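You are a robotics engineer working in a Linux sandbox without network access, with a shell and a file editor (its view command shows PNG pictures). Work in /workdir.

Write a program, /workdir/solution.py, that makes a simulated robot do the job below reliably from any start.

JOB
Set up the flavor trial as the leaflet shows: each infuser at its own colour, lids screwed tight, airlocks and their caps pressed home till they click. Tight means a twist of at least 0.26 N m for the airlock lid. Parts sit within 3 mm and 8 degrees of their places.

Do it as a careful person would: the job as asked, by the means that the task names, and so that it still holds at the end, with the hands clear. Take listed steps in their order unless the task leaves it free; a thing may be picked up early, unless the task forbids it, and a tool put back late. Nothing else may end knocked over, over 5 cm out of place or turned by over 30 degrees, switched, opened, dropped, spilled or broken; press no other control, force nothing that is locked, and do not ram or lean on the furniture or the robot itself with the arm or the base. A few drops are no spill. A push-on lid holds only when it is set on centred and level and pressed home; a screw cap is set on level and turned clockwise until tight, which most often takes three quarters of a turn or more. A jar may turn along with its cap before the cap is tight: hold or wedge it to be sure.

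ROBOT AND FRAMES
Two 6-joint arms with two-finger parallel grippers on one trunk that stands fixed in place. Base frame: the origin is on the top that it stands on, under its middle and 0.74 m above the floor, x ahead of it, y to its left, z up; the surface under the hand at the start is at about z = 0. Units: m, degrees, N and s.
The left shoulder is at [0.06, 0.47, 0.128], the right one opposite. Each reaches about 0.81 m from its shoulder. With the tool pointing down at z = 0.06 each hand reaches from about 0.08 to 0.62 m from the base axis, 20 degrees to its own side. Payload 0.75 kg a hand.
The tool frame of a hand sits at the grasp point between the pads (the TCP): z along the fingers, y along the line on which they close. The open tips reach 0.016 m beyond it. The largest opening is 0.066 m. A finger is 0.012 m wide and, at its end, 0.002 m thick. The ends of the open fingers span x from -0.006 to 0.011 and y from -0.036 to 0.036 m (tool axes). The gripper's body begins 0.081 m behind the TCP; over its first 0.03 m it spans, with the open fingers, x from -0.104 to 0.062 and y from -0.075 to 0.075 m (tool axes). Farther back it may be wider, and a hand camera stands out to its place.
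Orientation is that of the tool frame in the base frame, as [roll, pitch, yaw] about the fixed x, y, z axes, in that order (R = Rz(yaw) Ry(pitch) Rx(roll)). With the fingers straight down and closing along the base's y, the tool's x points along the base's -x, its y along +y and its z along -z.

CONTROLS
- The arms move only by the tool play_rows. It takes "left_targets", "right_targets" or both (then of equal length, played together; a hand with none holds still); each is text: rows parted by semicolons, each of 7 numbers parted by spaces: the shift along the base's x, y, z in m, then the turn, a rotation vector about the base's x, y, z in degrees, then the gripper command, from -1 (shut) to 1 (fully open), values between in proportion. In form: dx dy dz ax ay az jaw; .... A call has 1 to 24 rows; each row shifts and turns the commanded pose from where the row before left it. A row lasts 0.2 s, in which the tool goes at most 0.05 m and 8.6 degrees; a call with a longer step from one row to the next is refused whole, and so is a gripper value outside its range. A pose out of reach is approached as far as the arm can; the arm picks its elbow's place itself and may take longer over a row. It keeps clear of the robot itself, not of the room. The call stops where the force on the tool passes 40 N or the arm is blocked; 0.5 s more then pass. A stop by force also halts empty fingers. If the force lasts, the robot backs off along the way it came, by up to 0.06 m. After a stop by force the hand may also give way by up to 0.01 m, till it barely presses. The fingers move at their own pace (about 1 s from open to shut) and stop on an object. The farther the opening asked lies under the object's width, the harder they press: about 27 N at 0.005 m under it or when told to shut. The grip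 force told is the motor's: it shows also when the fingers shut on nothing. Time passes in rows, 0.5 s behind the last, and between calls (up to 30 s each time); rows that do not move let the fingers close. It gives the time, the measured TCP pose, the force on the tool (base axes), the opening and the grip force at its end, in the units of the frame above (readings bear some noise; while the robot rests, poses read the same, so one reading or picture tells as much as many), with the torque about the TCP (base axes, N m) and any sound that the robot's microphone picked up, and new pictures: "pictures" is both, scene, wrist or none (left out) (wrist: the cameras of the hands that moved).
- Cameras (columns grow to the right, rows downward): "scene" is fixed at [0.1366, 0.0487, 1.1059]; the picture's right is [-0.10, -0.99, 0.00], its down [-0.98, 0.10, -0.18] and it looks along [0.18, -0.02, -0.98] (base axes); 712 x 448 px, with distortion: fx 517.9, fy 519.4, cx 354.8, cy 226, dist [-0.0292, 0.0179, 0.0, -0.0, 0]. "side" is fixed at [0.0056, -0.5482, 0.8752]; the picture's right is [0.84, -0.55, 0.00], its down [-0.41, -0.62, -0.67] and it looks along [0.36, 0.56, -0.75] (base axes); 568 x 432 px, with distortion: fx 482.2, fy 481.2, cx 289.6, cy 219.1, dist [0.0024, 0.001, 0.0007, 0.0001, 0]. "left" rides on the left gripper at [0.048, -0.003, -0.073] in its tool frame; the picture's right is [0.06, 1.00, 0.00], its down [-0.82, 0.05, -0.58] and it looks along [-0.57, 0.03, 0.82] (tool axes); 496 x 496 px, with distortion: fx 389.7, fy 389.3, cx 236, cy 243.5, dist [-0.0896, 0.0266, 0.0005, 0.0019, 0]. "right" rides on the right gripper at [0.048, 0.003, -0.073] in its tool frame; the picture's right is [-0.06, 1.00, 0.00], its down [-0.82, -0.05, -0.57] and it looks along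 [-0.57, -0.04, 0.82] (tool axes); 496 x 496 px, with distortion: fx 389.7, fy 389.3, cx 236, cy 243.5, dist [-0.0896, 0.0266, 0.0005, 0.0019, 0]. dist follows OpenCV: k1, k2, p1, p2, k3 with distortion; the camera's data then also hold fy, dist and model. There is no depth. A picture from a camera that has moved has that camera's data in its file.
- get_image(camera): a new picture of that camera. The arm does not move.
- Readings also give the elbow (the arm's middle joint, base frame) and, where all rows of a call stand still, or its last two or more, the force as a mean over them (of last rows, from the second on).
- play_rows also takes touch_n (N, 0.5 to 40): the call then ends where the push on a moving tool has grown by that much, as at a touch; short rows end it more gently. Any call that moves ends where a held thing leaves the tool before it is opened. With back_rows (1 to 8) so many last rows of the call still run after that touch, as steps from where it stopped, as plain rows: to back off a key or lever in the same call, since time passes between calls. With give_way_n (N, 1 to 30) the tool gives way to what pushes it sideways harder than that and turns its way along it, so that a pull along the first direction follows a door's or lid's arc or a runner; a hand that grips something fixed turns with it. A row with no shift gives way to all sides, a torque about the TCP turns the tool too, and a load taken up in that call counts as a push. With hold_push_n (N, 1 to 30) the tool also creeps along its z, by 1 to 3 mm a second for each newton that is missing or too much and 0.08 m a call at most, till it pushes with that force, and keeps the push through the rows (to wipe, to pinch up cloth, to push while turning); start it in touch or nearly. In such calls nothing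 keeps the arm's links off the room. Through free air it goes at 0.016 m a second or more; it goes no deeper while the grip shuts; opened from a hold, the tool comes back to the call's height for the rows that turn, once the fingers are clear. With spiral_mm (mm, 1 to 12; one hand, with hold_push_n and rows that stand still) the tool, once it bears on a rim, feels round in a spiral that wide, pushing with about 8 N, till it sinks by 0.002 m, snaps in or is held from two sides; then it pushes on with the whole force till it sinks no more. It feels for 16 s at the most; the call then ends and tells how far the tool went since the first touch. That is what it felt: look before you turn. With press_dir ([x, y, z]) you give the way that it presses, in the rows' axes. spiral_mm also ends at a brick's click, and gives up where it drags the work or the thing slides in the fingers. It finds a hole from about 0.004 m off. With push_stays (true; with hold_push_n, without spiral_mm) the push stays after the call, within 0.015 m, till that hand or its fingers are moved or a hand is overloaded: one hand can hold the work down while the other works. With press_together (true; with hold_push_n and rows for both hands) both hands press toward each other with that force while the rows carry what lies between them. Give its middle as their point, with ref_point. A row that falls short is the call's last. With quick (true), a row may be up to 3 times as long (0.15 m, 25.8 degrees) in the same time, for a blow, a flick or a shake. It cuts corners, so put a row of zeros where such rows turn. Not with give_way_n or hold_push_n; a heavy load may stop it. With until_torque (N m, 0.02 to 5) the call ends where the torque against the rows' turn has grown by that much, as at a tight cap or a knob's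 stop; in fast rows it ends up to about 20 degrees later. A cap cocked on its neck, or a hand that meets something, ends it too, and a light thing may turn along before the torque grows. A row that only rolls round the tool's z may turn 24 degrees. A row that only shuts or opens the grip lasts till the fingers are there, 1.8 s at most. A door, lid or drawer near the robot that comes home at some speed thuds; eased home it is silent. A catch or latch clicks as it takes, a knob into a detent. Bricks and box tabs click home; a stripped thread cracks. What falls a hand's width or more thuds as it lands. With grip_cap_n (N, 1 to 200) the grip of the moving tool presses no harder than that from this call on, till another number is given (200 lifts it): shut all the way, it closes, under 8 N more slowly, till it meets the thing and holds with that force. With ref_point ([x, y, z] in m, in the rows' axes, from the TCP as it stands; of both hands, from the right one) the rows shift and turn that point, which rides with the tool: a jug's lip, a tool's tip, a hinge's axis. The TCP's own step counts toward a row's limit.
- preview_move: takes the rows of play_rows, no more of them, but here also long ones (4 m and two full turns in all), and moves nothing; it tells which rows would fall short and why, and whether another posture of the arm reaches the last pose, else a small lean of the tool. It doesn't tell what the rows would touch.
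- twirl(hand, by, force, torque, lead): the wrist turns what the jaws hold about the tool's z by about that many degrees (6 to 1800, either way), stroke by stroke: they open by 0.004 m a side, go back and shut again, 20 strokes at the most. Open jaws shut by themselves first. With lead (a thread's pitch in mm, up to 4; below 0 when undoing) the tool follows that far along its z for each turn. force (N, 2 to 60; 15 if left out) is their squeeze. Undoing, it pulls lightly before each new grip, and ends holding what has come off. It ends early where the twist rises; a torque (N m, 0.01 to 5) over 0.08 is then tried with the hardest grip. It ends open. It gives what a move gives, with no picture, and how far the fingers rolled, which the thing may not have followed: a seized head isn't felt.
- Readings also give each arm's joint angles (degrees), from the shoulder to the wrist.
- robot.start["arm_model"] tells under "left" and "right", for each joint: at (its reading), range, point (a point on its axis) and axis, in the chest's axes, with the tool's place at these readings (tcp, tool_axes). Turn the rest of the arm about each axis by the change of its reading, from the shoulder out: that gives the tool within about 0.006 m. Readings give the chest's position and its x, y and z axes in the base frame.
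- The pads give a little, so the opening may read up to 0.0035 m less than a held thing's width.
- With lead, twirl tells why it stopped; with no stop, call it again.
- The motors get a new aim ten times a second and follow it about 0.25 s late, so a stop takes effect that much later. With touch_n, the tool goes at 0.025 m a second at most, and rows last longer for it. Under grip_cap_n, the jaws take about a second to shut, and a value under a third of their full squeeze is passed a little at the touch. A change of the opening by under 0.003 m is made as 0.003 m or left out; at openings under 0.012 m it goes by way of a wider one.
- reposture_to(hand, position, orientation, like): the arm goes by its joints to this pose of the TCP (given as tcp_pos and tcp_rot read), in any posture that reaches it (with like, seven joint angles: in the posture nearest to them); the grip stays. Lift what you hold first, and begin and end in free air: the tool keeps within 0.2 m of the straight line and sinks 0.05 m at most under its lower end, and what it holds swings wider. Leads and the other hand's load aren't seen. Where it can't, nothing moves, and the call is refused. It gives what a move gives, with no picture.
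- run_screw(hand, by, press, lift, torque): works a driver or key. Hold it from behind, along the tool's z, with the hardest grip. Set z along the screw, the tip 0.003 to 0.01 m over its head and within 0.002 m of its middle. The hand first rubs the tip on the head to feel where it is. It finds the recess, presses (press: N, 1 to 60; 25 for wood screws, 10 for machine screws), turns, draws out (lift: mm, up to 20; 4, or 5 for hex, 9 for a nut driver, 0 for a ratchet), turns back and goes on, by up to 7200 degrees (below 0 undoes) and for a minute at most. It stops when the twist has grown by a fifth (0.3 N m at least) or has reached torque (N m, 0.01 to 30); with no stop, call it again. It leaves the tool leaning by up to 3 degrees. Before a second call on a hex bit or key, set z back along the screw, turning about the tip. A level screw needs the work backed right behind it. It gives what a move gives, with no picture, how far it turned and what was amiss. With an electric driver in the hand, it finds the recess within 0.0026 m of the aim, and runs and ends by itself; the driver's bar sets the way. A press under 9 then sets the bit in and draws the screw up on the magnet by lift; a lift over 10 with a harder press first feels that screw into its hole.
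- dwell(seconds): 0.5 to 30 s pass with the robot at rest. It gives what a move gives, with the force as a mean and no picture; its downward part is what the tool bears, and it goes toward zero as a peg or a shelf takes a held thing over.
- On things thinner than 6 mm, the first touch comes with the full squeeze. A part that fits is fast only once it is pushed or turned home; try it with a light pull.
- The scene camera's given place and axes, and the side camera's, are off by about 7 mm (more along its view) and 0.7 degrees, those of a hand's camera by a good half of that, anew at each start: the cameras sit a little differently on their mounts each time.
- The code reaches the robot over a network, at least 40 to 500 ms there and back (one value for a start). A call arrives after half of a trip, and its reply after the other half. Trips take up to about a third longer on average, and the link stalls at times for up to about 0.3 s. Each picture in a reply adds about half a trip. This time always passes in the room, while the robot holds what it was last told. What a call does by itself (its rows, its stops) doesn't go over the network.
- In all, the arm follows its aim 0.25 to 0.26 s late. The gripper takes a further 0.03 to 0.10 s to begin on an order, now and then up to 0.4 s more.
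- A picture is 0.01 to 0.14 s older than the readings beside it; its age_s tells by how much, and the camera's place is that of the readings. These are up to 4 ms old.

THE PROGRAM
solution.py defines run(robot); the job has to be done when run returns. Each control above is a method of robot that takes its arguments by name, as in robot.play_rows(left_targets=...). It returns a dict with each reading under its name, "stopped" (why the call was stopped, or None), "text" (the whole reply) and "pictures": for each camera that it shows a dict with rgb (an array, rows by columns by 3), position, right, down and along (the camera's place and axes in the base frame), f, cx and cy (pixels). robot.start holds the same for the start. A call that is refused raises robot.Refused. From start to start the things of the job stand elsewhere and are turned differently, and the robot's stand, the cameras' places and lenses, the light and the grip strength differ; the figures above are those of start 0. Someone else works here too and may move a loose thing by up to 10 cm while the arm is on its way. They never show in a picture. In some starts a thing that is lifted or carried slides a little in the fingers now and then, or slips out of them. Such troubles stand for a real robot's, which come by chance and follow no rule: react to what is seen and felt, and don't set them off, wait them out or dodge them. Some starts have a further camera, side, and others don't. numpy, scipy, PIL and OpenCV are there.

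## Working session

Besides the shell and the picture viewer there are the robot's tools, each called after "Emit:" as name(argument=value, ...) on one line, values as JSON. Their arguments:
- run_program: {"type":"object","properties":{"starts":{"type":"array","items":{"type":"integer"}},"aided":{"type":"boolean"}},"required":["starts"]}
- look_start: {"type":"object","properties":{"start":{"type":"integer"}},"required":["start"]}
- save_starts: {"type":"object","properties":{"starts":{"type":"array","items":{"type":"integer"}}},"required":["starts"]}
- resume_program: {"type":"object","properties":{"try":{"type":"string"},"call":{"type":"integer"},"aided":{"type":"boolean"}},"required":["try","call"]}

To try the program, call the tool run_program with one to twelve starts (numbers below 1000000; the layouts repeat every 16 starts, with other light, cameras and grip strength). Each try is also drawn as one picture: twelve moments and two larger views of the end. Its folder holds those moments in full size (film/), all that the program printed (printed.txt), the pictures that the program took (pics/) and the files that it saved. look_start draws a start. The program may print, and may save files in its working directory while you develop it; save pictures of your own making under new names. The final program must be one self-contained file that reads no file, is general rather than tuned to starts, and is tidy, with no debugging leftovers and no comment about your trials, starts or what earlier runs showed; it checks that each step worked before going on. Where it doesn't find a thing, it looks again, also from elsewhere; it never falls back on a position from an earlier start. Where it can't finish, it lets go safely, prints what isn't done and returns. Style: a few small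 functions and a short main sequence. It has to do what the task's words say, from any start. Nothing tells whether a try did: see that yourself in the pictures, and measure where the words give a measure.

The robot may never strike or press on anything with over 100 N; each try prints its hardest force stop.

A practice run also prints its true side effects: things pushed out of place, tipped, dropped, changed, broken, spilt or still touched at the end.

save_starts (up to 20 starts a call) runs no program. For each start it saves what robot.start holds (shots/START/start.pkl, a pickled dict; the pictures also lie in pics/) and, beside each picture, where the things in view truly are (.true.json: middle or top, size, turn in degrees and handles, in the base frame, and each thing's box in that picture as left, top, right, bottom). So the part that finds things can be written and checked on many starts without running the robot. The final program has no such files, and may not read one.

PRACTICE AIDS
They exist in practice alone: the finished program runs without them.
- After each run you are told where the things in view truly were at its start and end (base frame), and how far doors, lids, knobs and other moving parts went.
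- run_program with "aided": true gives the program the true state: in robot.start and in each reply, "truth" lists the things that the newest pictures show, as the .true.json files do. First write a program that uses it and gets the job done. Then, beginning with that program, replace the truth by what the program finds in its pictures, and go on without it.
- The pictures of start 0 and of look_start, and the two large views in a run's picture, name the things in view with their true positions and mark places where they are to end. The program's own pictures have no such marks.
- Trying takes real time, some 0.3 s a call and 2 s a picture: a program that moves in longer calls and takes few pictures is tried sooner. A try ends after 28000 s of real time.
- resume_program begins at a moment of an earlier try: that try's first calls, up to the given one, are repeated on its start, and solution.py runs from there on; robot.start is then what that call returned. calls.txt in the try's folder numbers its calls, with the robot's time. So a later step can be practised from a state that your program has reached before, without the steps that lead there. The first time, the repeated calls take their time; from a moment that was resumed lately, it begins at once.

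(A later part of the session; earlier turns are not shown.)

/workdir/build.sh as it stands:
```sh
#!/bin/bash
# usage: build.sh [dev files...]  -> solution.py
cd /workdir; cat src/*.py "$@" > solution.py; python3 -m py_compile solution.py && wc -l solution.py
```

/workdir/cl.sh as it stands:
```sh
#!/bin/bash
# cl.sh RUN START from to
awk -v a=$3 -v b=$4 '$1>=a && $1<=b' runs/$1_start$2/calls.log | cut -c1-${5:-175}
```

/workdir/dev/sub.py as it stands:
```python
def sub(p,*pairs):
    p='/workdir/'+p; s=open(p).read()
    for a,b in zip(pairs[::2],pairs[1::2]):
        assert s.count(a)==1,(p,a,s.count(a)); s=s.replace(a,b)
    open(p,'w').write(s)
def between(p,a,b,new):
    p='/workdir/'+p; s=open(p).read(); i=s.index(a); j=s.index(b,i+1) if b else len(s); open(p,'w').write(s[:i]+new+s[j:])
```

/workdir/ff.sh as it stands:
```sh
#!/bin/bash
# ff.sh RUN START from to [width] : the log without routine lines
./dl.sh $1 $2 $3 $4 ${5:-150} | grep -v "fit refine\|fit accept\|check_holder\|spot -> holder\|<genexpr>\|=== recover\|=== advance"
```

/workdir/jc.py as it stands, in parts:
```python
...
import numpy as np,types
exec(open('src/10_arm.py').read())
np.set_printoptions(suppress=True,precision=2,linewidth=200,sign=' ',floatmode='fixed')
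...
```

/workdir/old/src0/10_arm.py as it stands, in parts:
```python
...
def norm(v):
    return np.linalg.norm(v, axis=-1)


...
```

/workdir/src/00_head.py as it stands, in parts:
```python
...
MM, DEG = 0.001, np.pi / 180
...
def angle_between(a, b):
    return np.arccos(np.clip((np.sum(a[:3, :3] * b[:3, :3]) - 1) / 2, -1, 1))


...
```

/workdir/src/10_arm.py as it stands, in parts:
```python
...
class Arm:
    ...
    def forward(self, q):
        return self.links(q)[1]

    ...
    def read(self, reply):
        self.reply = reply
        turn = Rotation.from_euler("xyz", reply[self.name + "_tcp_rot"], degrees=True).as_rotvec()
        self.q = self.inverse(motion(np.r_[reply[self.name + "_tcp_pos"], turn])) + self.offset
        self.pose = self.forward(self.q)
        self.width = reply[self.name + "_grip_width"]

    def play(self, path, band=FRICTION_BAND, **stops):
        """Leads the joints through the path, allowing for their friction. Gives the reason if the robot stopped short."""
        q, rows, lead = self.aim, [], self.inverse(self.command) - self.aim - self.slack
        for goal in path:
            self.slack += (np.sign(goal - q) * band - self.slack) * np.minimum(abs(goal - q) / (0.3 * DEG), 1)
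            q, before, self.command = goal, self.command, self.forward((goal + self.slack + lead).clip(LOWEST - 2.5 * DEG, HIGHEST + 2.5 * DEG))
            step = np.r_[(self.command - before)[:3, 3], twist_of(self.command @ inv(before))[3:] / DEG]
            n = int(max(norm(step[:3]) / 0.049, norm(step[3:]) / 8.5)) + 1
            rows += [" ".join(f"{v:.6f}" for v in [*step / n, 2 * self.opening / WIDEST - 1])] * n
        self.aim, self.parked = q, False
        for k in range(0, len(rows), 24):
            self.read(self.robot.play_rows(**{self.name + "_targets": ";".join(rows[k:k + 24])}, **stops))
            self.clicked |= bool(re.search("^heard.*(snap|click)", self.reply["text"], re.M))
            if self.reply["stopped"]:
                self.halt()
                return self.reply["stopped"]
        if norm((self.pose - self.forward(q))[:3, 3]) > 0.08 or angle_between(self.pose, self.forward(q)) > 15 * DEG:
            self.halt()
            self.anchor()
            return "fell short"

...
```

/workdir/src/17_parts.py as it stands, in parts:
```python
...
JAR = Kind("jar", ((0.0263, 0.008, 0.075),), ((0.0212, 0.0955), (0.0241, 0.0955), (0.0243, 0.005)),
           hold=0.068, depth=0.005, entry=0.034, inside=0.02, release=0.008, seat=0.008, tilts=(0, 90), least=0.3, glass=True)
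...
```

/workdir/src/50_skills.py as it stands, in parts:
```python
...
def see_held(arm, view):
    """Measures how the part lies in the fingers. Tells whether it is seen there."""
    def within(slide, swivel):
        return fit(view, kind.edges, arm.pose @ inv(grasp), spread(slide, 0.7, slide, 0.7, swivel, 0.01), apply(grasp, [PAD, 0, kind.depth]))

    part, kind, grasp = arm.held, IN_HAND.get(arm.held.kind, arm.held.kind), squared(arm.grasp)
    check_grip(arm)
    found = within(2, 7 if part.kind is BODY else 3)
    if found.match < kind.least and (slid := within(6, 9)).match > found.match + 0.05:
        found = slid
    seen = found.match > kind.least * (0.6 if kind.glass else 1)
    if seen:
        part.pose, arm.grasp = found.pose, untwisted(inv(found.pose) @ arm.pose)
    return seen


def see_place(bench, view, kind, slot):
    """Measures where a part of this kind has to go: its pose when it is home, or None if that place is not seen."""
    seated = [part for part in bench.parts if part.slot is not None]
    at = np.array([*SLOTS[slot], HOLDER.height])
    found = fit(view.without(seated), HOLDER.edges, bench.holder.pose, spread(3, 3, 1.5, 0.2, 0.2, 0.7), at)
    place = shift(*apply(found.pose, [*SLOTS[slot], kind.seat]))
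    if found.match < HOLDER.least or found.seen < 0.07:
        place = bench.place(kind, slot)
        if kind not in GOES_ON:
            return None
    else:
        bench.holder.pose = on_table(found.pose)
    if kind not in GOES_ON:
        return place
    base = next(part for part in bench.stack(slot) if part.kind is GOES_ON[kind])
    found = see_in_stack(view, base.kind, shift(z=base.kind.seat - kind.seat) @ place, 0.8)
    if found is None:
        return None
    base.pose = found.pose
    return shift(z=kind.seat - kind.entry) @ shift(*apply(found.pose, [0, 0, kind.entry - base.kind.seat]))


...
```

```bash
cd /workdir && python3 - <<'EOF'
exec(open('/workdir/dev/sub.py').read())
sub('src/50_skills.py',"if found.match < kind.least and (slid := within(6, 9)).match > found.match + 0.05:","if (found.match < kind.least or kind is JAR) and (slid := within(6, 9)).match > found.match + 0.06:",
 "found.seen < 0.07","found.seen < 0.05")
EOF
grep -n "FELL SHORT\|joint 6" runs/055_start196/dev.txt runs/052_start164/dev.txt | cut -c1-330; n=$(grep -m1 "FELL SHORT" runs/055_start196/dev.txt | tr -d '[]' | cut -d' ' -f1); ./ff.sh 055 196 $((n-20)) $((n+25)) 230; ./cl.sh 055 196 $((n-8)) $((n+6))
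```

```text
runs/055_start196/dev.txt:363:[714]    TEXT ['right hand out of reach, approached as far as the arm can: row 8 (row 8: joint 6 at its end (1 is at the shoulder); short by 0.006 m and 5.0 degrees)']
runs/055_start196/dev.txt:364:[716]    FELL SHORT travel [354.5 -27.6 -25. ]
runs/052_start164/dev.txt:375:[750]    TEXT ['right hand out of reach, approached as far as the arm can: row 9 (row 9: joint 6 at its end (1 is at the shoulder); short by 0.01 m and 5.0 degrees)']
runs/052_start164/dev.txt:376:[752]    FELL SHORT travel [345.4 -32.2 -32.4]
[696]    press None [-0.8  0.6 -0.2] F [ 4.7 -3.4  6.6] Mz -0.02 w 0.0 g 19
[697]    press 8 [-0.9  0.5 -0.5] F [ 5.1 -3.8 16.2] Mz -0.09 w 0.0 g 18
[698]    press 13 [-1.1  0.4 -0.6] F [ 2.8 -2.7 18.7] Mz -0.07 w 0.0 g 19
[699]    HEARD ['heard: snap']
[699]    press 18 [-1.3  0.4 -1.6] F [ 2.9 -4.2 25.7] Mz -0.04 w 0.0 g 19
[701]    press 18 [-0.9  1.  22.9] F [ 0.7  0.4 -4.6] Mz -0.19 w 0.0 g 19
[701] pick_up airlock body right slot 2 tilt -110 head -149 open 44 cost 17.7 turn False at [538.  -66.4  18. ]
[708]   fit examine body 0.43/0.92 moved [-2.2 -1.1  1. ] tilt 91.0 | err [1.8 4.6 1. ] tilt 90
[711]   fit examine body 0.48/0.86 moved [ 1.4 -0.4  2. ] tilt 90.3 | err [3.2 4.2 3. ] tilt 90
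[711]   fit examine body 0.64/0.51 moved [-0.4  0.6 -1.1] tilt 91.3 | err [21.7 21.1  1.8] tilt 90
[712] reach_in -> [ 0.4 -1.1 -1.7] F [-13.7  -8.    1.1] Mz 0.19 w 43.7 g 0
[713] pick_up -> airlock body right slot 2 tilt -109 head -149 open 44 cost 15.2 turn False at [537.2 -67.8  21. ] F [-1.1 -0.3  2.1] Mz 0.08 w 34.4 g 18 grasp off [16.2  0.  13.9]
[713] set_down airlock body
[714]    TEXT ['right hand out of reach, approached as far as the arm can: row 8 (row 8: joint 6 at its end (1 is at the shoulder); short by 0.006 m and 5.0 degrees)']
[716]    FELL SHORT travel [354.5 -27.6 -25. ]
[716] !!! MISHAP the hand has met something
[716] set_down airlock body
[720]   fit see_held body 0.31/0.91 moved [-0.1 -0.5 -3.3] tilt 89.6 | err [ 1.5 -1.1  1.1] tilt 90
[730] pick_up airlock body left slot 2 tilt -42 head -19 open 51 cost 2.7 turn True at [120.   80.   17.5]
[734]   fit examine body 0.52/1.00 moved [-4.2 -1.2  1.4] tilt 89.5 | err [-0.2  1.8  0.9] tilt 90
[737]   fit examine body 0.53/1.00 moved [-0.  -0.3  0.2] tilt 89.8 | err [-0.2  1.5  1.2] tilt 90
[737]   fit examine body 0.35/1.00 moved [-0.7  0.5  0.3] tilt 90.9 | err [-22.6  14.5   1.6] tilt 90
[738] reach_in -> [1.6 0.7 0.3] F [0.5 6.4 3.3] Mz 0.08 w 51.2 g 0
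[739] pick_up -> airlock body left slot 2 tilt -42 head -19 open 51 cost 1.9 turn True at [115.8  78.5  19.2] F [0.8 5.1 2.3] Mz 0.07 w 34.7 g 18 grasp off [2.7 0.  6.5]
709 r line_up<pick_up [ 537.1 -102.9   63.3] F [1.2 0.4 2.8] w 43.7 bod[534, -72, 18]/90/155
710 r settle<line_up [ 537.3 -100.8   55.6] F [-3.7 -3.2  2.4] w 43.7 bod[534, -72, 18]/90/155
712 r reach_in<pick_up [535.9 -80.9  30.8] F [-13.7  -8.    1.1] w 43.7 bod[534, -72, 18]/90/155
713 r grip<pick_up [537.3 -78.9  31.4] F [-1.1 -0.3  2.1] w 34.4 bod[533, -68, 18]/90/130
714 r travel<set_down [510.2 -93.3 214.2] F [ 0.8 -0.6 -5.7] w 34.4 bod[507, -82, 202]/88/140
715 r travel<set_down [ 475.3 -114.9   48.4] F [ 1.9 -0.1  3.8] w 34.4 bod[471, -105, 35]/85/154
716 r anchor<travel [ 473.8 -115.9   42.7] F [-1.1 -0.6  1.9] w 34.4 bod[470, -107, 30]/85/153
717 r travel<set_down [223.9  53.5 210.8] F [-2.  -2.4  0.4] w 34.4 bod[216, 63, 198]/87/-141
718 r travel<set_down [122.9  72.8  59.1] F [-0.1  1.9  2.8] w 34.4 bod[114, 80, 46]/90/-120
719 r travel<set_down [132.6  70.5  47. ] F [ 3.6 15.6 -1.9] w 34.4 bod[124, 78, 34]/90/-121
721 r line_up<set_down [126.4  74.3  49.7] F [ -2.9 -11.3  -0.7] w 34.4 bod[118, 82, 37]/90/-120
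722 r settle<line_up [127.6  74.   43.4] F [0.3 1.2 2.3] w 34.4 bod[119, 82, 30]/90/-121
```

```bash
cd /workdir && grep -h "TEXT" runs/05[0-5]_start*/dev.txt | sed 's/\[[0-9]*\] *TEXT//' | sed 's/[0-9]\+\(\.[0-9]*\)\?/N/g' | sort | uniq -c | sort -rn | cut -c1-260 | head; grep -c "FELL SHORT" runs/05[0-5]_start*/dev.txt | grep -v ":0"; grep "TEXT" runs/05[0-5]_start*/dev.txt | cut -c6-250 | sed 's/hand out of reach, approached as far as the arm can//' | head -40; sed -n 714,716p runs/055_start196/calls.txt | cut -c1-400
```

```text
     18  ['stops so far: N, the hardest at N N']
     15  ['the left forearm leant on something, up to N N']
      5  ['the left forearm leant on something, up to N N', 'hardest press of base, trunk or arm so far: N N', 'stops so far: N']
      3  ['right hand out of reach, approached as far as the arm can: row N (row N: joint N at its end (N is at the shoulder); short by N m and N degrees)']
      2  ['hardest press of base, trunk or arm so far: N N', 'stops so far: N']
      1  ['the right forearm leant on something, up to N N']
      1  ['stops so far: N']
runs/051_start148/dev.txt:1
runs/052_start164/dev.txt:1
runs/055_start196/dev.txt:1
051_start145/dev.txt:[559]    TEXT ['stops so far: 1, the hardest at 44 N']
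051_start145/dev.txt:[567]    TEXT ['stops so far: 2, the hardest at 44 N']
051_start145/dev.txt:[575]    TEXT ['stops so far: 3, the hardest at 44 N']
051_start145/dev.txt:[583]    TEXT ['stops so far: 4, the hardest at 44 N']
051_start145/dev.txt:[591]    TEXT ['stops so far: 5, the hardest at 44 N']
051_start145/dev.txt:[599]    TEXT ['stops so far: 6, the hardest at 44 N']
051_start146/dev.txt:[1151]    TEXT ['the right forearm leant on something, up to 14 N']
051_start146/dev.txt:[1154]    TEXT ['stops so far: 1']
051_start148/dev.txt:[746]    TEXT ['right : row 9 (row 9: joint 6 at its end (1 is at the shoulder); short by 0.009 m and 5.0 degrees)']
051_start150/dev.txt:[1110]    TEXT ['the left forearm leant on something, up to 4 N']
051_start150/dev.txt:[1112]    TEXT ['the left forearm leant on something, up to 8 N']
051_start150/dev.txt:[1113]    TEXT ['the left forearm leant on something, up to 11 N']
051_start150/dev.txt:[1114]    TEXT ['the left forearm leant on something, up to 12 N']
051_start150/dev.txt:[1116]    TEXT ['the left forearm leant on something, up to 23 N']
051_start150/dev.txt:[1117]    TEXT ['the left forearm leant on something, up to 22 N']
051_start150/dev.txt:[1129]    TEXT ['the left forearm leant on something, up to 10 N']
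051_start150/dev.txt:[1131]    TEXT ['the left forearm leant on something, up to 11 N']
051_start150/dev.txt:[1133]    TEXT ['the left forearm leant on something, up to 24 N']
051_start150/dev.txt:[1135]    TEXT ['the left forearm leant on something, up to 7 N']
051_start150/dev.txt:[1155]    TEXT ['the left forearm leant on something, up to 9 N']
051_start150/dev.txt:[1157]    TEXT ['the left forearm leant on something, up to 21 N']
051_start150/dev.txt:[1318]    TEXT ['stops so far: 1, the hardest at 45 N']
051_start152/dev.txt:[742]    TEXT ['stops so far: 1, the hardest at 46 N']
051_start152/dev.txt:[751]    TEXT ['stops so far: 2, the hardest at 46 N']
051_start152/dev.txt:[760]    TEXT ['stops so far: 3, the hardest at 49 N']
051_start152/dev.txt:[769]    TEXT ['stops so far: 4, the hardest at 49 N']
051_start152/dev.txt:[778]    TEXT ['stops so far: 5, the hardest at 49 N']
051_start152/dev.txt:[787]    TEXT ['stops so far: 6, the hardest at 49 N']
051_start152/dev.txt:[796]    TEXT ['stops so far: 7, the hardest at 49 N']
051_start152/dev.txt:[805]    TEXT ['stops so far: 8, the hardest at 49 N']
051_start158/dev.txt:[1146]    TEXT ['the left forearm leant on something, up to 11 N']
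051_start158/dev.txt:[1147]    TEXT ['the left forearm leant on something, up to 18 N']
051_start158/dev.txt:[1149]    TEXT ['the left forearm leant on something, up to 28 N']
051_start158/dev.txt:[1151]    TEXT ['the left forearm leant on something, up to 5 N', 'hardest press of base, trunk or arm so far: 44 N', 'stops so far: 1']
051_start158/dev.txt:[1152]    TEXT ['hardest press of base, trunk or arm so far: 44 N', 'stops so far: 1']
051_start158/dev.txt:[1159]    TEXT ['the left forearm leant on something, up to 12 N', 'hardest press of base, trunk or arm so far: 44 N', 'stops so far: 1']
051_start158/dev.txt:[1161]    TEXT ['the left forearm leant on something, up to 21 N', 'hardest press of base, trunk or arm so far: 44 N', 'stops so far: 1']
051_start158/dev.txt:[1162]    TEXT ['the left forearm leant on something, up to 39 N', 'hardest press of base, trunk or arm so far: 44 N', 'stops so far: 1']
051_start158/dev.txt:[1164]    TEXT ['the left forearm leant on something, up to 7 N', 'hardest press of base, trunk or arm so far: 45 N', 'stops so far: 2']
051_start158/dev.txt:[1165]    TEXT ['hardest press of base, trunk or arm so far: 45 N', 'stops so far: 2']
714 1111.1 s play_rows
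715 1113.4 s play_rows
716 1114.2 s reposture_to
```

```bash
cd /workdir && python3 - <<'EOF'
exec(open('/workdir/dev/sub.py').read())
sub('src/10_arm.py','''                return self.reply["stopped"]
        if norm((self.pose - self.forward(q))[:3, 3]) > 0.08 or angle_between(self.pose, self.forward(q)) > 15 * DEG:
''','''                return self.reply["stopped"]
            if short := "out of reach" in self.reply["text"]:
                break
        if short or norm((self.pose - self.forward(q))[:3, 3]) > 0.08 or angle_between(self.pose, self.forward(q)) > 15 * DEG:
''')
EOF
cp -r src old/src_056; ./build.sh dev/log.py; cat dev/drop.py
```

```text
1635 solution.py
# ---- rehearsal of the recovery: the hand is opened on its way
_go = Arm.go; _D.plan = None; _D.count = {}
def _go2(s, path):
    f = _sys._getframe(1)
    if s.held and f.f_code.co_name == 'travel' and f.f_back.f_code.co_name == 'put_in' and len(path) > 4:
        if _D.plan is None:
            _D.rng = np.random.default_rng(int(s.robot.start['pictures']['scene']['rgb'].sum()))
            ks = _D.rng.choice(7, _CFG.get('drops', 3), replace=False, p=np.array([3, 3, 3, 3, 3, 3, 2]) / 20)
            _D.plan = {(ORDER[k], _D.rng.integers(3) * (k < 6)) for k in ks}; say('DROP PLAN', [(k.name, int(n)) for k, n in _D.plan])
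        k = s.held.kind; n = _D.count[k] = _D.count.get(k, -1) + 1
        if (k, n) in _D.plan:
            _go(s, path[:max(2, int(len(path) * _D.rng.uniform(.1, .7)))]); s.grip(WIDEST); s.play([s.aim] * 5)
            say('DROPPED', k.name, s.pose[:3, 3] * 1000); raise Slip('dropped on purpose')
    return _go(s, path)
Arm.go = _go2
```

Emit:
run_program(starts=[197,204,205,206,207,208,209,210,211,212,213,214], aided=true)

```text
start 197: the program ran to its end; ended at 1586 s after 1029 calls; force stops 0; side effects: none; picture: runs/056_start197/film.png
truly, at the start (base frame, m): jar holder middle [0.325, 0.024, 0.017], turned -95.0 degrees; trial jar middle [0.281, 0.271, 0.048], turned 16.0 degrees; ginger infuser middle [0.51, 0.405, 0.024], turned -179.0 degrees; airlock bell middle [0.582, -0.334, 0.019], turned 178.0 degrees; trial jar middle [0.064, 0.26, 0.048], turned -54.0 degrees; berry infuser middle [0.175, 0.33, 0.024], turned -79.0 degrees; airlock bell middle [0.289, -0.35, 0.019], turned -145.0 degrees; trial jar middle [0.172, 0.245, 0.048], turned -89.0 degrees; mint infuser middle [0.49, 0.281, 0.024], turned 171.0 degrees; airlock bell middle [0.44, -0.107, 0.019], turned -106.0 degrees; stick thermometer middle [0.42, -0.047, 0.067], turned -94.0 degrees; airlock lid middle [0.281, -0.204, 0.011], turned -94.0 degrees; airlock body middle [0.512, 0.009, 0.018], turned 40.0 degrees; airlock cap middle [0.221, 0.11, 0.006], turned 167.0 degrees; airlock lid middle [0.365, -0.192, 0.011], turned -86.0 degrees; airlock body middle [0.533, 0.186, 0.018], turned -136.0 degrees
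truly, at the end (base frame, m): jar holder middle [0.323, 0.023, 0.017], turned -95.0 degrees; trial jar middle [0.338, 0.14, 0.056], turned -101.0 degrees; ginger infuser middle [0.338, 0.139, 0.083], turned 65.0 degrees; airlock bell middle [0.329, 0.045, 0.154], turned -123.0 degrees; trial jar middle [0.329, 0.046, 0.056], turned -159.0 degrees; berry infuser middle [0.329, 0.046, 0.083], turned -126.0 degrees; airlock bell middle [0.321, -0.047, 0.154], turned 111.0 degrees; trial jar middle [0.32, -0.049, 0.056], turned -9.0 degrees; mint infuser middle [0.321, -0.049, 0.082], turned 161.0 degrees; airlock bell middle [0.338, 0.14, 0.154], turned 85.0 degrees; stick thermometer middle [0.314, -0.116, 0.072], turned -87.0 degrees; airlock lid middle [0.329, 0.046, 0.103], turned -28.0 degrees; airlock body middle [0.329, 0.046, 0.136], turned -178.0 degrees; airlock cap middle [0.338, 0.14, 0.173], turned 169.0 degrees; airlock lid middle [0.338, 0.14, 0.103], turned -128.0 degrees; airlock body middle [0.338, 0.14, 0.136], turned -144.0 degrees
The flavor trial is set up.

start 204: the program ran to its end; ended at 1616 s after 1036 calls; force stops 0; side effects: none; picture: runs/056_start204/film.png
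truly, at the start (base frame, m): jar holder middle [0.291, -0.011, 0.017], turned -90.0 degrees; trial jar middle [0.111, 0.317, 0.048], turned 90.0 degrees; ginger infuser middle [0.371, 0.258, 0.024], turned -18.0 degrees; airlock bell middle [0.192, -0.193, 0.019], turned -38.0 degrees; trial jar middle [0.098, 0.193, 0.048], turned -2.0 degrees; berry infuser middle [0.234, 0.373, 0.024], turned -11.0 degrees; airlock bell middle [0.09, -0.271, 0.019], turned -167.0 degrees; trial jar middle [0.185, 0.224, 0.048], turned -102.0 degrees; mint infuser middle [0.386, 0.388, 0.024], turned -152.0 degrees; airlock bell middle [0.201, -0.367, 0.019], turned -73.0 degrees; stick thermometer middle [0.389, -0.045, 0.067], turned -91.0 degrees; airlock lid middle [0.055, -0.134, 0.011], turned 95.0 degrees; airlock body middle [0.476, 0.134, 0.018], turned -13.0 degrees; airlock cap middle [0.105, 0.006, 0.006], turned 6.0 degrees; airlock lid middle [0.31, -0.263, 0.011], turned -109.0 degrees; airlock body middle [0.475, 0.248, 0.018], turned -124.0 degrees
truly, at the end (base frame, m): jar holder middle [0.29, -0.012, 0.017], turned -90.0 degrees; trial jar middle [0.293, 0.106, 0.056], turned -27.0 degrees; ginger infuser middle [0.293, 0.107, 0.082], turned -139.0 degrees; airlock bell middle [0.292, 0.107, 0.154], turned 62.0 degrees; trial jar middle [0.294, -0.083, 0.056], turned -59.0 degrees; berry infuser middle [0.294, 0.012, 0.083], turned -19.0 degrees; airlock bell middle [0.291, 0.012, 0.154], turned -28.0 degrees; trial jar middle [0.293, 0.011, 0.056], turned 148.0 degrees; mint infuser middle [0.293, -0.083, 0.083], turned -140.0 degrees; airlock bell middle [0.293, -0.082, 0.154], turned 38.0 degrees; stick thermometer middle [0.294, -0.151, 0.072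], turned -88.0 degrees; airlock lid middle [0.293, 0.106, 0.103], turned 150.0 degrees; airlock body middle [0.293, 0.011, 0.136], turned 174.0 degrees; airlock cap middle [0.293, 0.011, 0.173], turned 136.0 degrees; airlock lid middle [0.294, -0.083, 0.103], turned -10.0 degrees; airlock body middle [0.293, 0.106, 0.136], turned 21.0 degrees
The flavor trial is set up.

start 205: the program ran to its end; ended at 1528 s after 992 calls; force stops 0; side effects: none; picture: runs/056_start205/film.png
truly, at the start (base frame, m): jar holder middle [0.356, 0.0, 0.017], turned -89.0 degrees; trial jar middle [0.182, 0.176, 0.048], turned -23.0 degrees; ginger infuser middle [0.584, 0.286, 0.024], turned 57.0 degrees; airlock bell middle [0.23, -0.206, 0.019], turned -86.0 degrees; trial jar middle [0.243, -0.088, 0.048], turned 104.0 degrees; berry infuser middle [0.26, 0.296, 0.024], turned 88.0 degrees; airlock bell middle [0.451, -0.348, 0.019], turned -50.0 degrees; trial jar middle [0.521, 0.183, 0.048], turned 6.0 degrees; mint infuser middle [0.351, 0.237, 0.024], turned 171.0 degrees; airlock bell middle [0.341, -0.342, 0.019], turned 31.0 degrees; stick thermometer middle [0.455, -0.1, 0.067], turned -90.0 degrees; airlock lid middle [0.093, -0.22, 0.011], turned 82.0 degrees; airlock body middle [0.507, -0.161, 0.018], turned 125.0 degrees; airlock cap middle [0.254, 0.054, 0.006], turned -72.0 degrees; airlock lid middle [0.348, -0.266, 0.011], turned -165.0 degrees; airlock body middle [0.527, 0.063, 0.018], turned -131.0 degrees
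truly, at the end (base frame, m): jar holder middle [0.356, -0.001, 0.017], turned -89.0 degrees; trial jar middle [0.359, 0.021, 0.056], turned -129.0 degrees; ginger infuser middle [0.358, 0.116, 0.083], turned -49.0 degrees; airlock bell middle [0.357, 0.116, 0.154], turned -84.0 degrees; trial jar middle [0.36, -0.073, 0.056], turned 118.0 degrees; berry infuser middle [0.359, 0.022, 0.083], turned -25.0 degrees; airlock bell middle [0.36, -0.072, 0.154], turned -59.0 degrees; trial jar middle [0.358, 0.117, 0.056], turned -102.0 degrees; mint infuser middle [0.361, -0.073, 0.082], turned -163.0 degrees; airlock bell middle [0.357, 0.021, 0.154], turned -139.0 degrees; stick thermometer middle [0.361, -0.14, 0.072], turned -59.0 degrees; airlock lid middle [0.358, 0.117, 0.103], turned 151.0 degrees; airlock body middle [0.36, -0.073, 0.136], turned -126.0 degrees; airlock cap middle [0.358, 0.117, 0.173], turned 30.0 degrees; airlock lid middle [0.36, -0.073, 0.103], turned -77.0 degrees; airlock body middle [0.359, 0.021, 0.136], turned -165.0 degrees
The flavor trial is set up.

start 206: the program ran to its end; ended at 1553 s after 973 calls; force stops 0; side effects: none; picture: runs/056_start206/film.png
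truly, at the start (base frame, m): jar holder middle [0.341, 0.06, 0.017], turned -92.0 degrees; trial jar middle [0.109, 0.22, 0.048], turned -16.0 degrees; ginger infuser middle [0.434, 0.269, 0.024], turned 5.0 degrees; airlock bell middle [0.13, -0.222, 0.019], turned -30.0 degrees; trial jar middle [0.101, 0.307, 0.048], turned 180.0 degrees; berry infuser middle [0.332, 0.399, 0.024], turned -88.0 degrees; airlock bell middle [0.44, -0.284, 0.019], turned 2.0 degrees; trial jar middle [0.245, 0.26, 0.048], turned -163.0 degrees; mint infuser middle [0.507, 0.436, 0.024], turned -145.0 degrees; airlock bell middle [0.19, -0.225, 0.019], turned 66.0 degrees; stick thermometer middle [0.426, -0.034, 0.067], turned -90.0 degrees; airlock lid middle [0.259, -0.167, 0.011], turned -47.0 degrees; airlock body middle [0.501, -0.006, 0.018], turned -20.0 degrees; airlock cap middle [0.235, 0.179, 0.006], turned 43.0 degrees; airlock lid middle [0.367, -0.161, 0.011], turned -97.0 degrees; airlock body middle [0.523, 0.141, 0.018], turned -33.0 degrees
truly, at the end (base frame, m): jar holder middle [0.34, 0.059, 0.017], turned -93.0 degrees; trial jar middle [0.34, -0.013, 0.056], turned 115.0 degrees; ginger infuser middle [0.349, 0.178, 0.083], turned -74.0 degrees; airlock bell middle [0.348, 0.177, 0.154], turned -30.0 degrees; trial jar middle [0.35, 0.177, 0.056], turned 88.0 degrees; berry infuser middle [0.345, 0.082, 0.083], turned 154.0 degrees; airlock bell middle [0.338, -0.013, 0.154], turned -9.0 degrees; trial jar middle [0.345, 0.082, 0.056], turned 88.0 degrees; mint infuser middle [0.34, -0.013, 0.082], turned 127.0 degrees; airlock bell middle [0.344, 0.08, 0.154], turned -61.0 degrees; stick thermometer middle [0.338, -0.08, 0.072], turned -88.0 degrees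; airlock lid middle [0.34, -0.013, 0.103], turned 37.0 degrees; airlock body middle [0.34, -0.013, 0.136], turned -157.0 degrees; airlock cap middle [0.35, 0.177, 0.173], turned 41.0 degrees; airlock lid middle [0.345, 0.082, 0.103], turned -32.0 degrees; airlock body middle [0.35, 0.177, 0.136], turned 47.0 degrees
The flavor trial is set up.

start 207: the program ran to its end; ended at 1432 s after 942 calls; force stops 0; side effects: none; picture: runs/056_start207/film.png
truly, at the start (base frame, m): jar holder middle [0.268, -0.022, 0.017], turned -92.0 degrees; trial jar middle [0.272, 0.34, 0.048], turned -156.0 degrees; ginger infuser middle [0.391, 0.349, 0.024], turned -97.0 degrees; airlock bell middle [0.346, -0.046, 0.019], turned -67.0 degrees; trial jar middle [0.548, 0.278, 0.048], turned 148.0 degrees; berry infuser middle [0.163, 0.237, 0.024], turned -20.0 degrees; airlock bell middle [0.354, -0.166, 0.019], turned 173.0 degrees; trial jar middle [0.372, 0.202, 0.048], turned -80.0 degrees; mint infuser middle [0.294, 0.205, 0.024], turned 171.0 degrees; airlock bell middle [0.025, -0.25, 0.019], turned 52.0 degrees; stick thermometer middle [0.405, -0.1, 0.067], turned -90.0 degrees; airlock lid middle [0.195, -0.234, 0.011], turned -92.0 degrees; airlock body middle [0.496, 0.025, 0.018], turned -151.0 degrees; airlock cap middle [0.153, 0.072, 0.006], turned -59.0 degrees; airlock lid middle [0.306, -0.295, 0.011], turned 127.0 degrees; airlock body middle [0.356, 0.081, 0.018], turned -161.0 degrees
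truly, at the end (base frame, m): jar holder middle [0.266, -0.024, 0.017], turned -93.0 degrees; trial jar middle [0.276, 0.094, 0.056], turned 90.0 degrees; ginger infuser middle [0.276, 0.094, 0.083], turned 155.0 degrees; airlock bell middle [0.274, 0.094, 0.154], turned -64.0 degrees; trial jar middle [0.271, -0.002, 0.056], turned 57.0 degrees; berry infuser middle [0.271, -0.002, 0.083], turned -104.0 degrees; airlock bell middle [0.269, -0.003, 0.154], turned 170.0 degrees; trial jar middle [0.266, -0.096, 0.056], turned -35.0 degrees; mint infuser middle [0.266, -0.096, 0.082], turned 157.0 degrees; airlock bell middle [0.264, -0.095, 0.154], turned 54.0 degrees; stick thermometer middle [0.263, -0.163, 0.072], turned -101.0 degrees; airlock lid middle [0.271, -0.002, 0.103], turned -8.0 degrees; airlock body middle [0.266, -0.096, 0.136], turned 69.0 degrees; airlock cap middle [0.276, 0.094, 0.173], turned -58.0 degrees; airlock lid middle [0.266, -0.096, 0.103], turned -143.0 degrees; airlock body middle [0.271, -0.002, 0.136], turned -157.0 degrees
The flavor trial is set up.

start 208: the program ran to its end; ended at 1808 s after 1191 calls; force stops 0; side effects: none; picture: runs/056_start208/film.png
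truly, at the start (base frame, m): jar holder middle [0.33, 0.04, 0.017], turned -90.0 degrees; trial jar middle [0.13, 0.026, 0.048], turned -160.0 degrees; ginger infuser middle [0.456, 0.291, 0.024], turned 6.0 degrees; airlock bell middle [0.479, -0.149, 0.019], turned 88.0 degrees; trial jar middle [0.384, 0.421, 0.048], turned -169.0 degrees; berry infuser middle [0.279, 0.444, 0.024], turned 23.0 degrees; airlock bell middle [0.524, -0.013, 0.019], turned 76.0 degrees; trial jar middle [0.489, 0.406, 0.048], turned -41.0 degrees; mint infuser middle [0.343, 0.323, 0.024], turned -74.0 degrees; airlock bell middle [0.092, -0.085, 0.019], turned 157.0 degrees; stick thermometer middle [0.455, -0.05, 0.067], turned -90.0 degrees; airlock lid middle [0.232, -0.248, 0.011], turned 132.0 degrees; airlock body middle [0.407, 0.162, 0.018], turned -157.0 degrees; airlock cap middle [0.235, 0.197, 0.006], turned 169.0 degrees; airlock lid middle [0.337, -0.193, 0.011], turned -29.0 degrees; airlock body middle [0.484, 0.2, 0.018], turned 142.0 degrees
truly, at the end (base frame, m): jar holder middle [0.329, 0.039, 0.017], turned -90.0 degrees; trial jar middle [0.332, -0.033, 0.056], turned -146.0 degrees; ginger infuser middle [0.333, 0.158, 0.083], turned -121.0 degrees; airlock bell middle [0.332, -0.033, 0.154], turned 86.0 degrees; trial jar middle [0.333, 0.157, 0.056], turned 68.0 degrees; berry infuser middle [0.333, 0.062, 0.083], turned -86.0 degrees; airlock bell middle [0.334, 0.157, 0.154], turned 75.0 degrees; trial jar middle [0.333, 0.062, 0.056], turned -147.0 degrees; mint infuser middle [0.332, -0.033, 0.083], turned -48.0 degrees; airlock bell middle [0.334, 0.063, 0.154], turned -161.0 degrees; stick thermometer middle [0.333, -0.1, 0.072], turned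 9.0 degrees; airlock lid middle [0.332, -0.033, 0.103], turned 43.0 degrees; airlock body middle [0.333, 0.062, 0.136], turned 145.0 degrees; airlock cap middle [0.333, 0.157, 0.173], turned 169.0 degrees; airlock lid middle [0.333, 0.062, 0.103], turned 41.0 degrees; airlock body middle [0.333, 0.157, 0.136], turned -100.0 degrees
Trying again: the lid does not go in
Trying again: the lid is not where it was
Trying again: the hand has met something
The flavor trial is set up.

start 209: the program ran to its end; ended at 1425 s after 980 calls; force stops 0; side effects: none; picture: runs/056_start209/film.png
truly, at the start (base frame, m): jar holder middle [0.315, -0.015, 0.017], turned -86.0 degrees; trial jar middle [0.149, 0.249, 0.048], turned -17.0 degrees; ginger infuser middle [0.465, 0.281, 0.024], turned -133.0 degrees; airlock bell middle [0.337, -0.379, 0.019], turned -133.0 degrees; trial jar middle [0.285, 0.253, 0.048], turned 98.0 degrees; berry infuser middle [0.188, 0.359, 0.024], turned -174.0 degrees; airlock bell middle [0.279, -0.304, 0.019], turned -22.0 degrees; trial jar middle [0.384, 0.24, 0.048], turned -78.0 degrees; mint infuser middle [0.286, 0.352, 0.024], turned -90.0 degrees; airlock bell middle [0.45, -0.264, 0.019], turned -107.0 degrees; stick thermometer middle [0.405, -0.1, 0.067], turned -90.0 degrees; airlock lid middle [0.178, -0.232, 0.011], turned 15.0 degrees; airlock body middle [0.476, 0.148, 0.018], turned -61.0 degrees; airlock cap middle [0.112, 0.1, 0.006], turned 139.0 degrees; airlock lid middle [0.305, -0.238, 0.011], turned -90.0 degrees; airlock body middle [0.488, -0.069, 0.018], turned -17.0 degrees
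truly, at the end (base frame, m): jar holder middle [0.315, -0.015, 0.017], turned -86.0 degrees; trial jar middle [0.317, 0.008, 0.056], turned -114.0 degrees; ginger infuser middle [0.31, 0.103, 0.083], turned 131.0 degrees; airlock bell middle [0.323, -0.087, 0.154], turned -131.0 degrees; trial jar middle [0.31, 0.103, 0.056], turned 1.0 degrees; berry infuser middle [0.316, 0.008, 0.083], turned 179.0 degrees; airlock bell middle [0.316, 0.01, 0.154], turned -132.0 degrees; trial jar middle [0.323, -0.087, 0.056], turned 3.0 degrees; mint infuser middle [0.323, -0.086, 0.083], turned -58.0 degrees; airlock bell middle [0.309, 0.102, 0.154], turned 66.0 degrees; stick thermometer middle [0.328, -0.154, 0.072], turned -132.0 degrees; airlock lid middle [0.317, 0.008, 0.103], turned -147.0 degrees; airlock body middle [0.31, 0.103, 0.136], turned -144.0 degrees; airlock cap middle [0.31, 0.103, 0.173], turned 137.0 degrees; airlock lid middle [0.323, -0.087, 0.103], turned -2.0 degrees; airlock body middle [0.317, 0.008, 0.136], turned 172.0 degrees
Trying again: the airlock cap does not lie as it seemed
The flavor trial is set up.

start 210: the program ran to its end; ended at 1746 s after 1077 calls; force stops 0; side effects: none; picture: runs/056_start210/film.png
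truly, at the start (base frame, m): jar holder middle [0.33, -0.01, 0.017], turned -90.0 degrees; trial jar middle [0.139, 0.095, 0.048], turned 88.0 degrees; ginger infuser middle [0.517, 0.303, 0.024], turned 111.0 degrees; airlock bell middle [0.404, -0.053, 0.019], turned 117.0 degrees; trial jar middle [0.172, 0.298, 0.048], turned 62.0 degrees; berry infuser middle [0.369, 0.28, 0.024], turned -164.0 degrees; airlock bell middle [0.544, -0.291, 0.019], turned -175.0 degrees; trial jar middle [0.458, 0.216, 0.048], turned 141.0 degrees; mint infuser middle [0.38, 0.382, 0.024], turned 104.0 degrees; airlock bell middle [0.271, -0.35, 0.019], turned -154.0 degrees; stick thermometer middle [0.455, -0.1, 0.067], turned -90.0 degrees; airlock lid middle [0.22, -0.245, 0.011], turned -75.0 degrees; airlock body middle [0.487, -0.188, 0.018], turned 87.0 degrees; airlock cap middle [0.231, -0.014, 0.006], turned -95.0 degrees; airlock lid middle [0.355, -0.231, 0.011], turned -71.0 degrees; airlock body middle [0.275, 0.28, 0.018], turned 93.0 degrees
truly, at the end (base frame, m): jar holder middle [0.329, -0.012, 0.017], turned -91.0 degrees; trial jar middle [0.332, -0.084, 0.056], turned -3.0 degrees; ginger infuser middle [0.334, 0.106, 0.083], turned 6.0 degrees; airlock bell middle [0.333, 0.106, 0.154], turned 117.0 degrees; trial jar middle [0.334, 0.106, 0.056], turned -42.0 degrees; berry infuser middle [0.333, 0.01, 0.083], turned 171.0 degrees; airlock bell middle [0.332, 0.012, 0.154], turned -83.0 degrees; trial jar middle [0.333, 0.011, 0.056], turned 29.0 degrees; mint infuser middle [0.332, -0.084, 0.083], turned 113.0 degrees; airlock bell middle [0.332, -0.082, 0.154], turned -158.0 degrees; stick thermometer middle [0.331, -0.151, 0.072], turned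 -77.0 degrees; airlock lid middle [0.333, 0.011, 0.103], turned -13.0 degrees; airlock body middle [0.332, -0.084, 0.136], turned -52.0 degrees; airlock cap middle [0.333, 0.011, 0.173], turned 175.0 degrees; airlock lid middle [0.334, 0.106, 0.103], turned 2.0 degrees; airlock body middle [0.334, 0.106, 0.136], turned 18.0 degrees
Trying again: the lid sits askew
The flavor trial is set up.

start 211: the program ran to its end; ended at 1702 s after 1042 calls; force stops 0; side effects: none; picture: runs/056_start211/film.png
truly, at the start (base frame, m): jar holder middle [0.277, 0.012, 0.017], turned 89.0 degrees; trial jar middle [0.188, 0.253, 0.048], turned -95.0 degrees; ginger infuser middle [0.391, 0.359, 0.024], turned -97.0 degrees; airlock bell middle [0.202, -0.12, 0.019], turned -112.0 degrees; trial jar middle [0.567, 0.199, 0.048], turned 136.0 degrees; berry infuser middle [0.202, 0.359, 0.024], turned 80.0 degrees; airlock bell middle [0.384, -0.335, 0.019], turned -156.0 degrees; trial jar middle [0.387, 0.192, 0.048], turned 56.0 degrees; mint infuser middle [0.293, 0.265, 0.024], turned -116.0 degrees; airlock bell middle [0.503, -0.072, 0.019], turned -129.0 degrees; stick thermometer middle [0.388, -0.083, 0.067], turned -101.0 degrees; airlock lid middle [0.178, -0.302, 0.011], turned 70.0 degrees; airlock body middle [0.477, 0.243, 0.018], turned -176.0 degrees; airlock cap middle [0.124, 0.043, 0.006], turned -60.0 degrees; airlock lid middle [0.285, -0.235, 0.011], turned -41.0 degrees; airlock body middle [0.137, 0.146, 0.018], turned 102.0 degrees
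truly, at the end (base frame, m): jar holder middle [0.275, 0.013, 0.017], turned 88.0 degrees; trial jar middle [0.273, 0.084, 0.056], turned 153.0 degrees; ginger infuser middle [0.269, -0.105, 0.082], turned -74.0 degrees; airlock bell middle [0.269, -0.01, 0.154], turned -111.0 degrees; trial jar middle [0.271, -0.011, 0.056], turned 2.0 degrees; berry infuser middle [0.27, -0.011, 0.083], turned 80.0 degrees; airlock bell middle [0.269, -0.106, 0.154], turned -156.0 degrees; trial jar middle [0.268, -0.105, 0.056], turned -61.0 degrees; mint infuser middle [0.272, 0.085, 0.083], turned 128.0 degrees; airlock bell middle [0.273, 0.082, 0.154], turned -54.0 degrees; stick thermometer middle [0.275, 0.152, 0.072], turned -94.0 degrees; airlock lid middle [0.268, -0.105, 0.103], turned 155.0 degrees; airlock body middle [0.273, 0.084, 0.136], turned -143.0 degrees; airlock cap middle [0.273, 0.084, 0.173], turned -52.0 degrees; airlock lid middle [0.271, -0.011, 0.103], turned 159.0 degrees; airlock body middle [0.271, -0.011, 0.136], turned -157.0 degrees
The flavor trial is set up.

start 212: the program ran to its end; ended at 1831 s after 1063 calls; force stops 0; side effects: none; picture: runs/056_start212/film.png
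truly, at the start (base frame, m): jar holder middle [0.361, 0.053, 0.017], turned -85.0 degrees; trial jar middle [0.124, -0.035, 0.048], turned 73.0 degrees; ginger infuser middle [0.538, 0.287, 0.024], turned 89.0 degrees; airlock bell middle [0.209, -0.098, 0.019], turned -151.0 degrees; trial jar middle [0.299, 0.294, 0.048], turned 162.0 degrees; berry infuser middle [0.196, 0.317, 0.024], turned -60.0 degrees; airlock bell middle [0.125, -0.253, 0.019], turned -154.0 degrees; trial jar middle [0.127, 0.122, 0.048], turned 58.0 degrees; mint infuser middle [0.414, 0.287, 0.024], turned 7.0 degrees; airlock bell middle [0.172, -0.164, 0.019], turned 46.0 degrees; stick thermometer middle [0.455, -0.05, 0.067], turned -90.0 degrees; airlock lid middle [0.267, -0.17, 0.011], turned -94.0 degrees; airlock body middle [0.267, 0.414, 0.018], turned -79.0 degrees; airlock cap middle [0.219, 0.128, 0.006], turned 114.0 degrees; airlock lid middle [0.356, -0.209, 0.011], turned -103.0 degrees; airlock body middle [0.534, -0.072, 0.018], turned 155.0 degrees
truly, at the end (base frame, m): jar holder middle [0.359, 0.052, 0.017], turned -85.0 degrees; trial jar middle [0.369, -0.02, 0.056], turned 64.0 degrees; ginger infuser middle [0.353, 0.17, 0.083], turned -7.0 degrees; airlock bell middle [0.352, 0.168, 0.154], turned -150.0 degrees; trial jar middle [0.353, 0.17, 0.056], turned 63.0 degrees; berry infuser middle [0.362, 0.076, 0.082], turned -93.0 degrees; airlock bell middle [0.367, -0.02, 0.154], turned -33.0 degrees; trial jar middle [0.361, 0.075, 0.056], turned -54.0 degrees; mint infuser middle [0.37, -0.02, 0.083], turned -22.0 degrees; airlock bell middle [0.36, 0.074, 0.154], turned 45.0 degrees; stick thermometer middle [0.379, -0.134, 0.032], turned -110.0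 degrees; airlock lid middle [0.353, 0.17, 0.103], turned -18.0 degrees; airlock body middle [0.353, 0.17, 0.136], turned 70.0 degrees; airlock cap middle [0.353, 0.17, 0.173], turned 115.0 degrees; airlock lid middle [0.369, -0.02, 0.103], turned -28.0 degrees; airlock body middle [0.369, -0.02, 0.136], turned 131.0 degrees
The flavor trial is set up.

start 213: the program ran to its end; ended at 1633 s after 1103 calls; force stops 0; side effects: none; picture: runs/056_start213/film.png
truly, at the start (base frame, m): jar holder middle [0.325, 0.024, 0.017], turned -95.0 degrees; trial jar middle [0.281, 0.271, 0.048], turned 16.0 degrees; ginger infuser middle [0.51, 0.405, 0.024], turned -179.0 degrees; airlock bell middle [0.582, -0.334, 0.019], turned 178.0 degrees; trial jar middle [0.064, 0.26, 0.048], turned -54.0 degrees; berry infuser middle [0.175, 0.33, 0.024], turned -79.0 degrees; airlock bell middle [0.289, -0.35, 0.019], turned -145.0 degrees; trial jar middle [0.172, 0.245, 0.048], turned -89.0 degrees; mint infuser middle [0.49, 0.281, 0.024], turned 171.0 degrees; airlock bell middle [0.44, -0.107, 0.019], turned -106.0 degrees; stick thermometer middle [0.42, -0.047, 0.067], turned -94.0 degrees; airlock lid middle [0.281, -0.204, 0.011], turned -94.0 degrees; airlock body middle [0.512, 0.009, 0.018], turned 40.0 degrees; airlock cap middle [0.221, 0.11, 0.006], turned 167.0 degrees; airlock lid middle [0.365, -0.192, 0.011], turned -86.0 degrees; airlock body middle [0.533, 0.186, 0.018], turned -136.0 degrees
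truly, at the end (base frame, m): jar holder middle [0.324, 0.022, 0.017], turned -97.0 degrees; trial jar middle [0.342, 0.139, 0.056], turned -99.0 degrees; ginger infuser middle [0.342, 0.138, 0.083], turned 61.0 degrees; airlock bell middle [0.33, 0.045, 0.154], turned -42.0 degrees; trial jar middle [0.331, 0.044, 0.056], turned -157.0 degrees; berry infuser middle [0.331, 0.044, 0.083], turned -113.0 degrees; airlock bell middle [0.317, -0.051, 0.154], turned 123.0 degrees; trial jar middle [0.319, -0.05, 0.056], turned -33.0 degrees; mint infuser middle [0.319, -0.049, 0.082], turned 133.0 degrees; airlock bell middle [0.339, 0.139, 0.154], turned -103.0 degrees; stick thermometer middle [0.311, -0.117, 0.072], turned -93.0 degrees; airlock lid middle [0.331, 0.044, 0.103], turned -24.0 degrees; airlock body middle [0.331, 0.044, 0.136], turned -159.0 degrees; airlock cap middle [0.342, 0.139, 0.173], turned 166.0 degrees; airlock lid middle [0.342, 0.139, 0.103], turned -117.0 degrees; airlock body middle [0.342, 0.139, 0.136], turned -145.0 degrees
The flavor trial is set up.

start 214: the program ran to its end; ended at 1694 s after 1101 calls; force stops 0; side effects: none; picture: runs/056_start214/film.png
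truly, at the start (base frame, m): jar holder middle [0.37, 0.013, 0.017], turned -90.0 degrees; trial jar middle [0.126, 0.222, 0.048], turned 154.0 degrees; ginger infuser middle [0.495, 0.329, 0.024], turned 55.0 degrees; airlock bell middle [0.28, -0.12, 0.019], turned -124.0 degrees; trial jar middle [0.264, 0.468, 0.048], turned 89.0 degrees; berry infuser middle [0.234, 0.286, 0.024], turned -51.0 degrees; airlock bell middle [0.452, -0.275, 0.019], turned -162.0 degrees; trial jar middle [0.502, 0.214, 0.048], turned -93.0 degrees; mint infuser middle [0.392, 0.299, 0.024], turned -39.0 degrees; airlock bell middle [0.4, -0.247, 0.019], turned 143.0 degrees; stick thermometer middle [0.473, -0.073, 0.067], turned -97.0 degrees; airlock lid middle [0.171, -0.154, 0.011], turned -152.0 degrees; airlock body middle [0.315, 0.238, 0.018], turned -6.0 degrees; airlock cap middle [0.258, 0.155, 0.006], turned -83.0 degrees; airlock lid middle [0.276, -0.238, 0.011], turned -179.0 degrees; airlock body middle [0.49, -0.206, 0.018], turned -63.0 degrees
truly, at the end (base frame, m): jar holder middle [0.369, 0.012, 0.017], turned -91.0 degrees; trial jar middle [0.373, 0.034, 0.056], turned 33.0 degrees; ginger infuser middle [0.373, 0.129, 0.083], turned -36.0 degrees; airlock bell middle [0.373, 0.13, 0.154], turned -126.0 degrees; trial jar middle [0.374, 0.13, 0.056], turned -4.0 degrees; berry infuser middle [0.373, 0.034, 0.083], turned -55.0 degrees; airlock bell middle [0.37, -0.059, 0.154], turned 70.0 degrees; trial jar middle [0.372, -0.06, 0.056], turned 31.0 degrees; mint infuser middle [0.372, -0.06, 0.083], turned 3.0 degrees; airlock bell middle [0.373, 0.036, 0.154], turned -26.0 degrees; stick thermometer middle [0.371, -0.173, 0.033], turned -115.0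 degrees; airlock lid middle [0.373, 0.034, 0.103], turned -101.0 degrees; airlock body middle [0.374, 0.13, 0.136], turned 27.0 degrees; airlock cap middle [0.374, 0.13, 0.173], turned -83.0 degrees; airlock lid middle [0.372, -0.06, 0.103], turned -102.0 degrees; airlock body middle [0.372, -0.06, 0.136], turned 153.0 degrees
Trying again: a part slipped out of the left hand
Trying again: the hand has met something
The flavor trial is set up.
```

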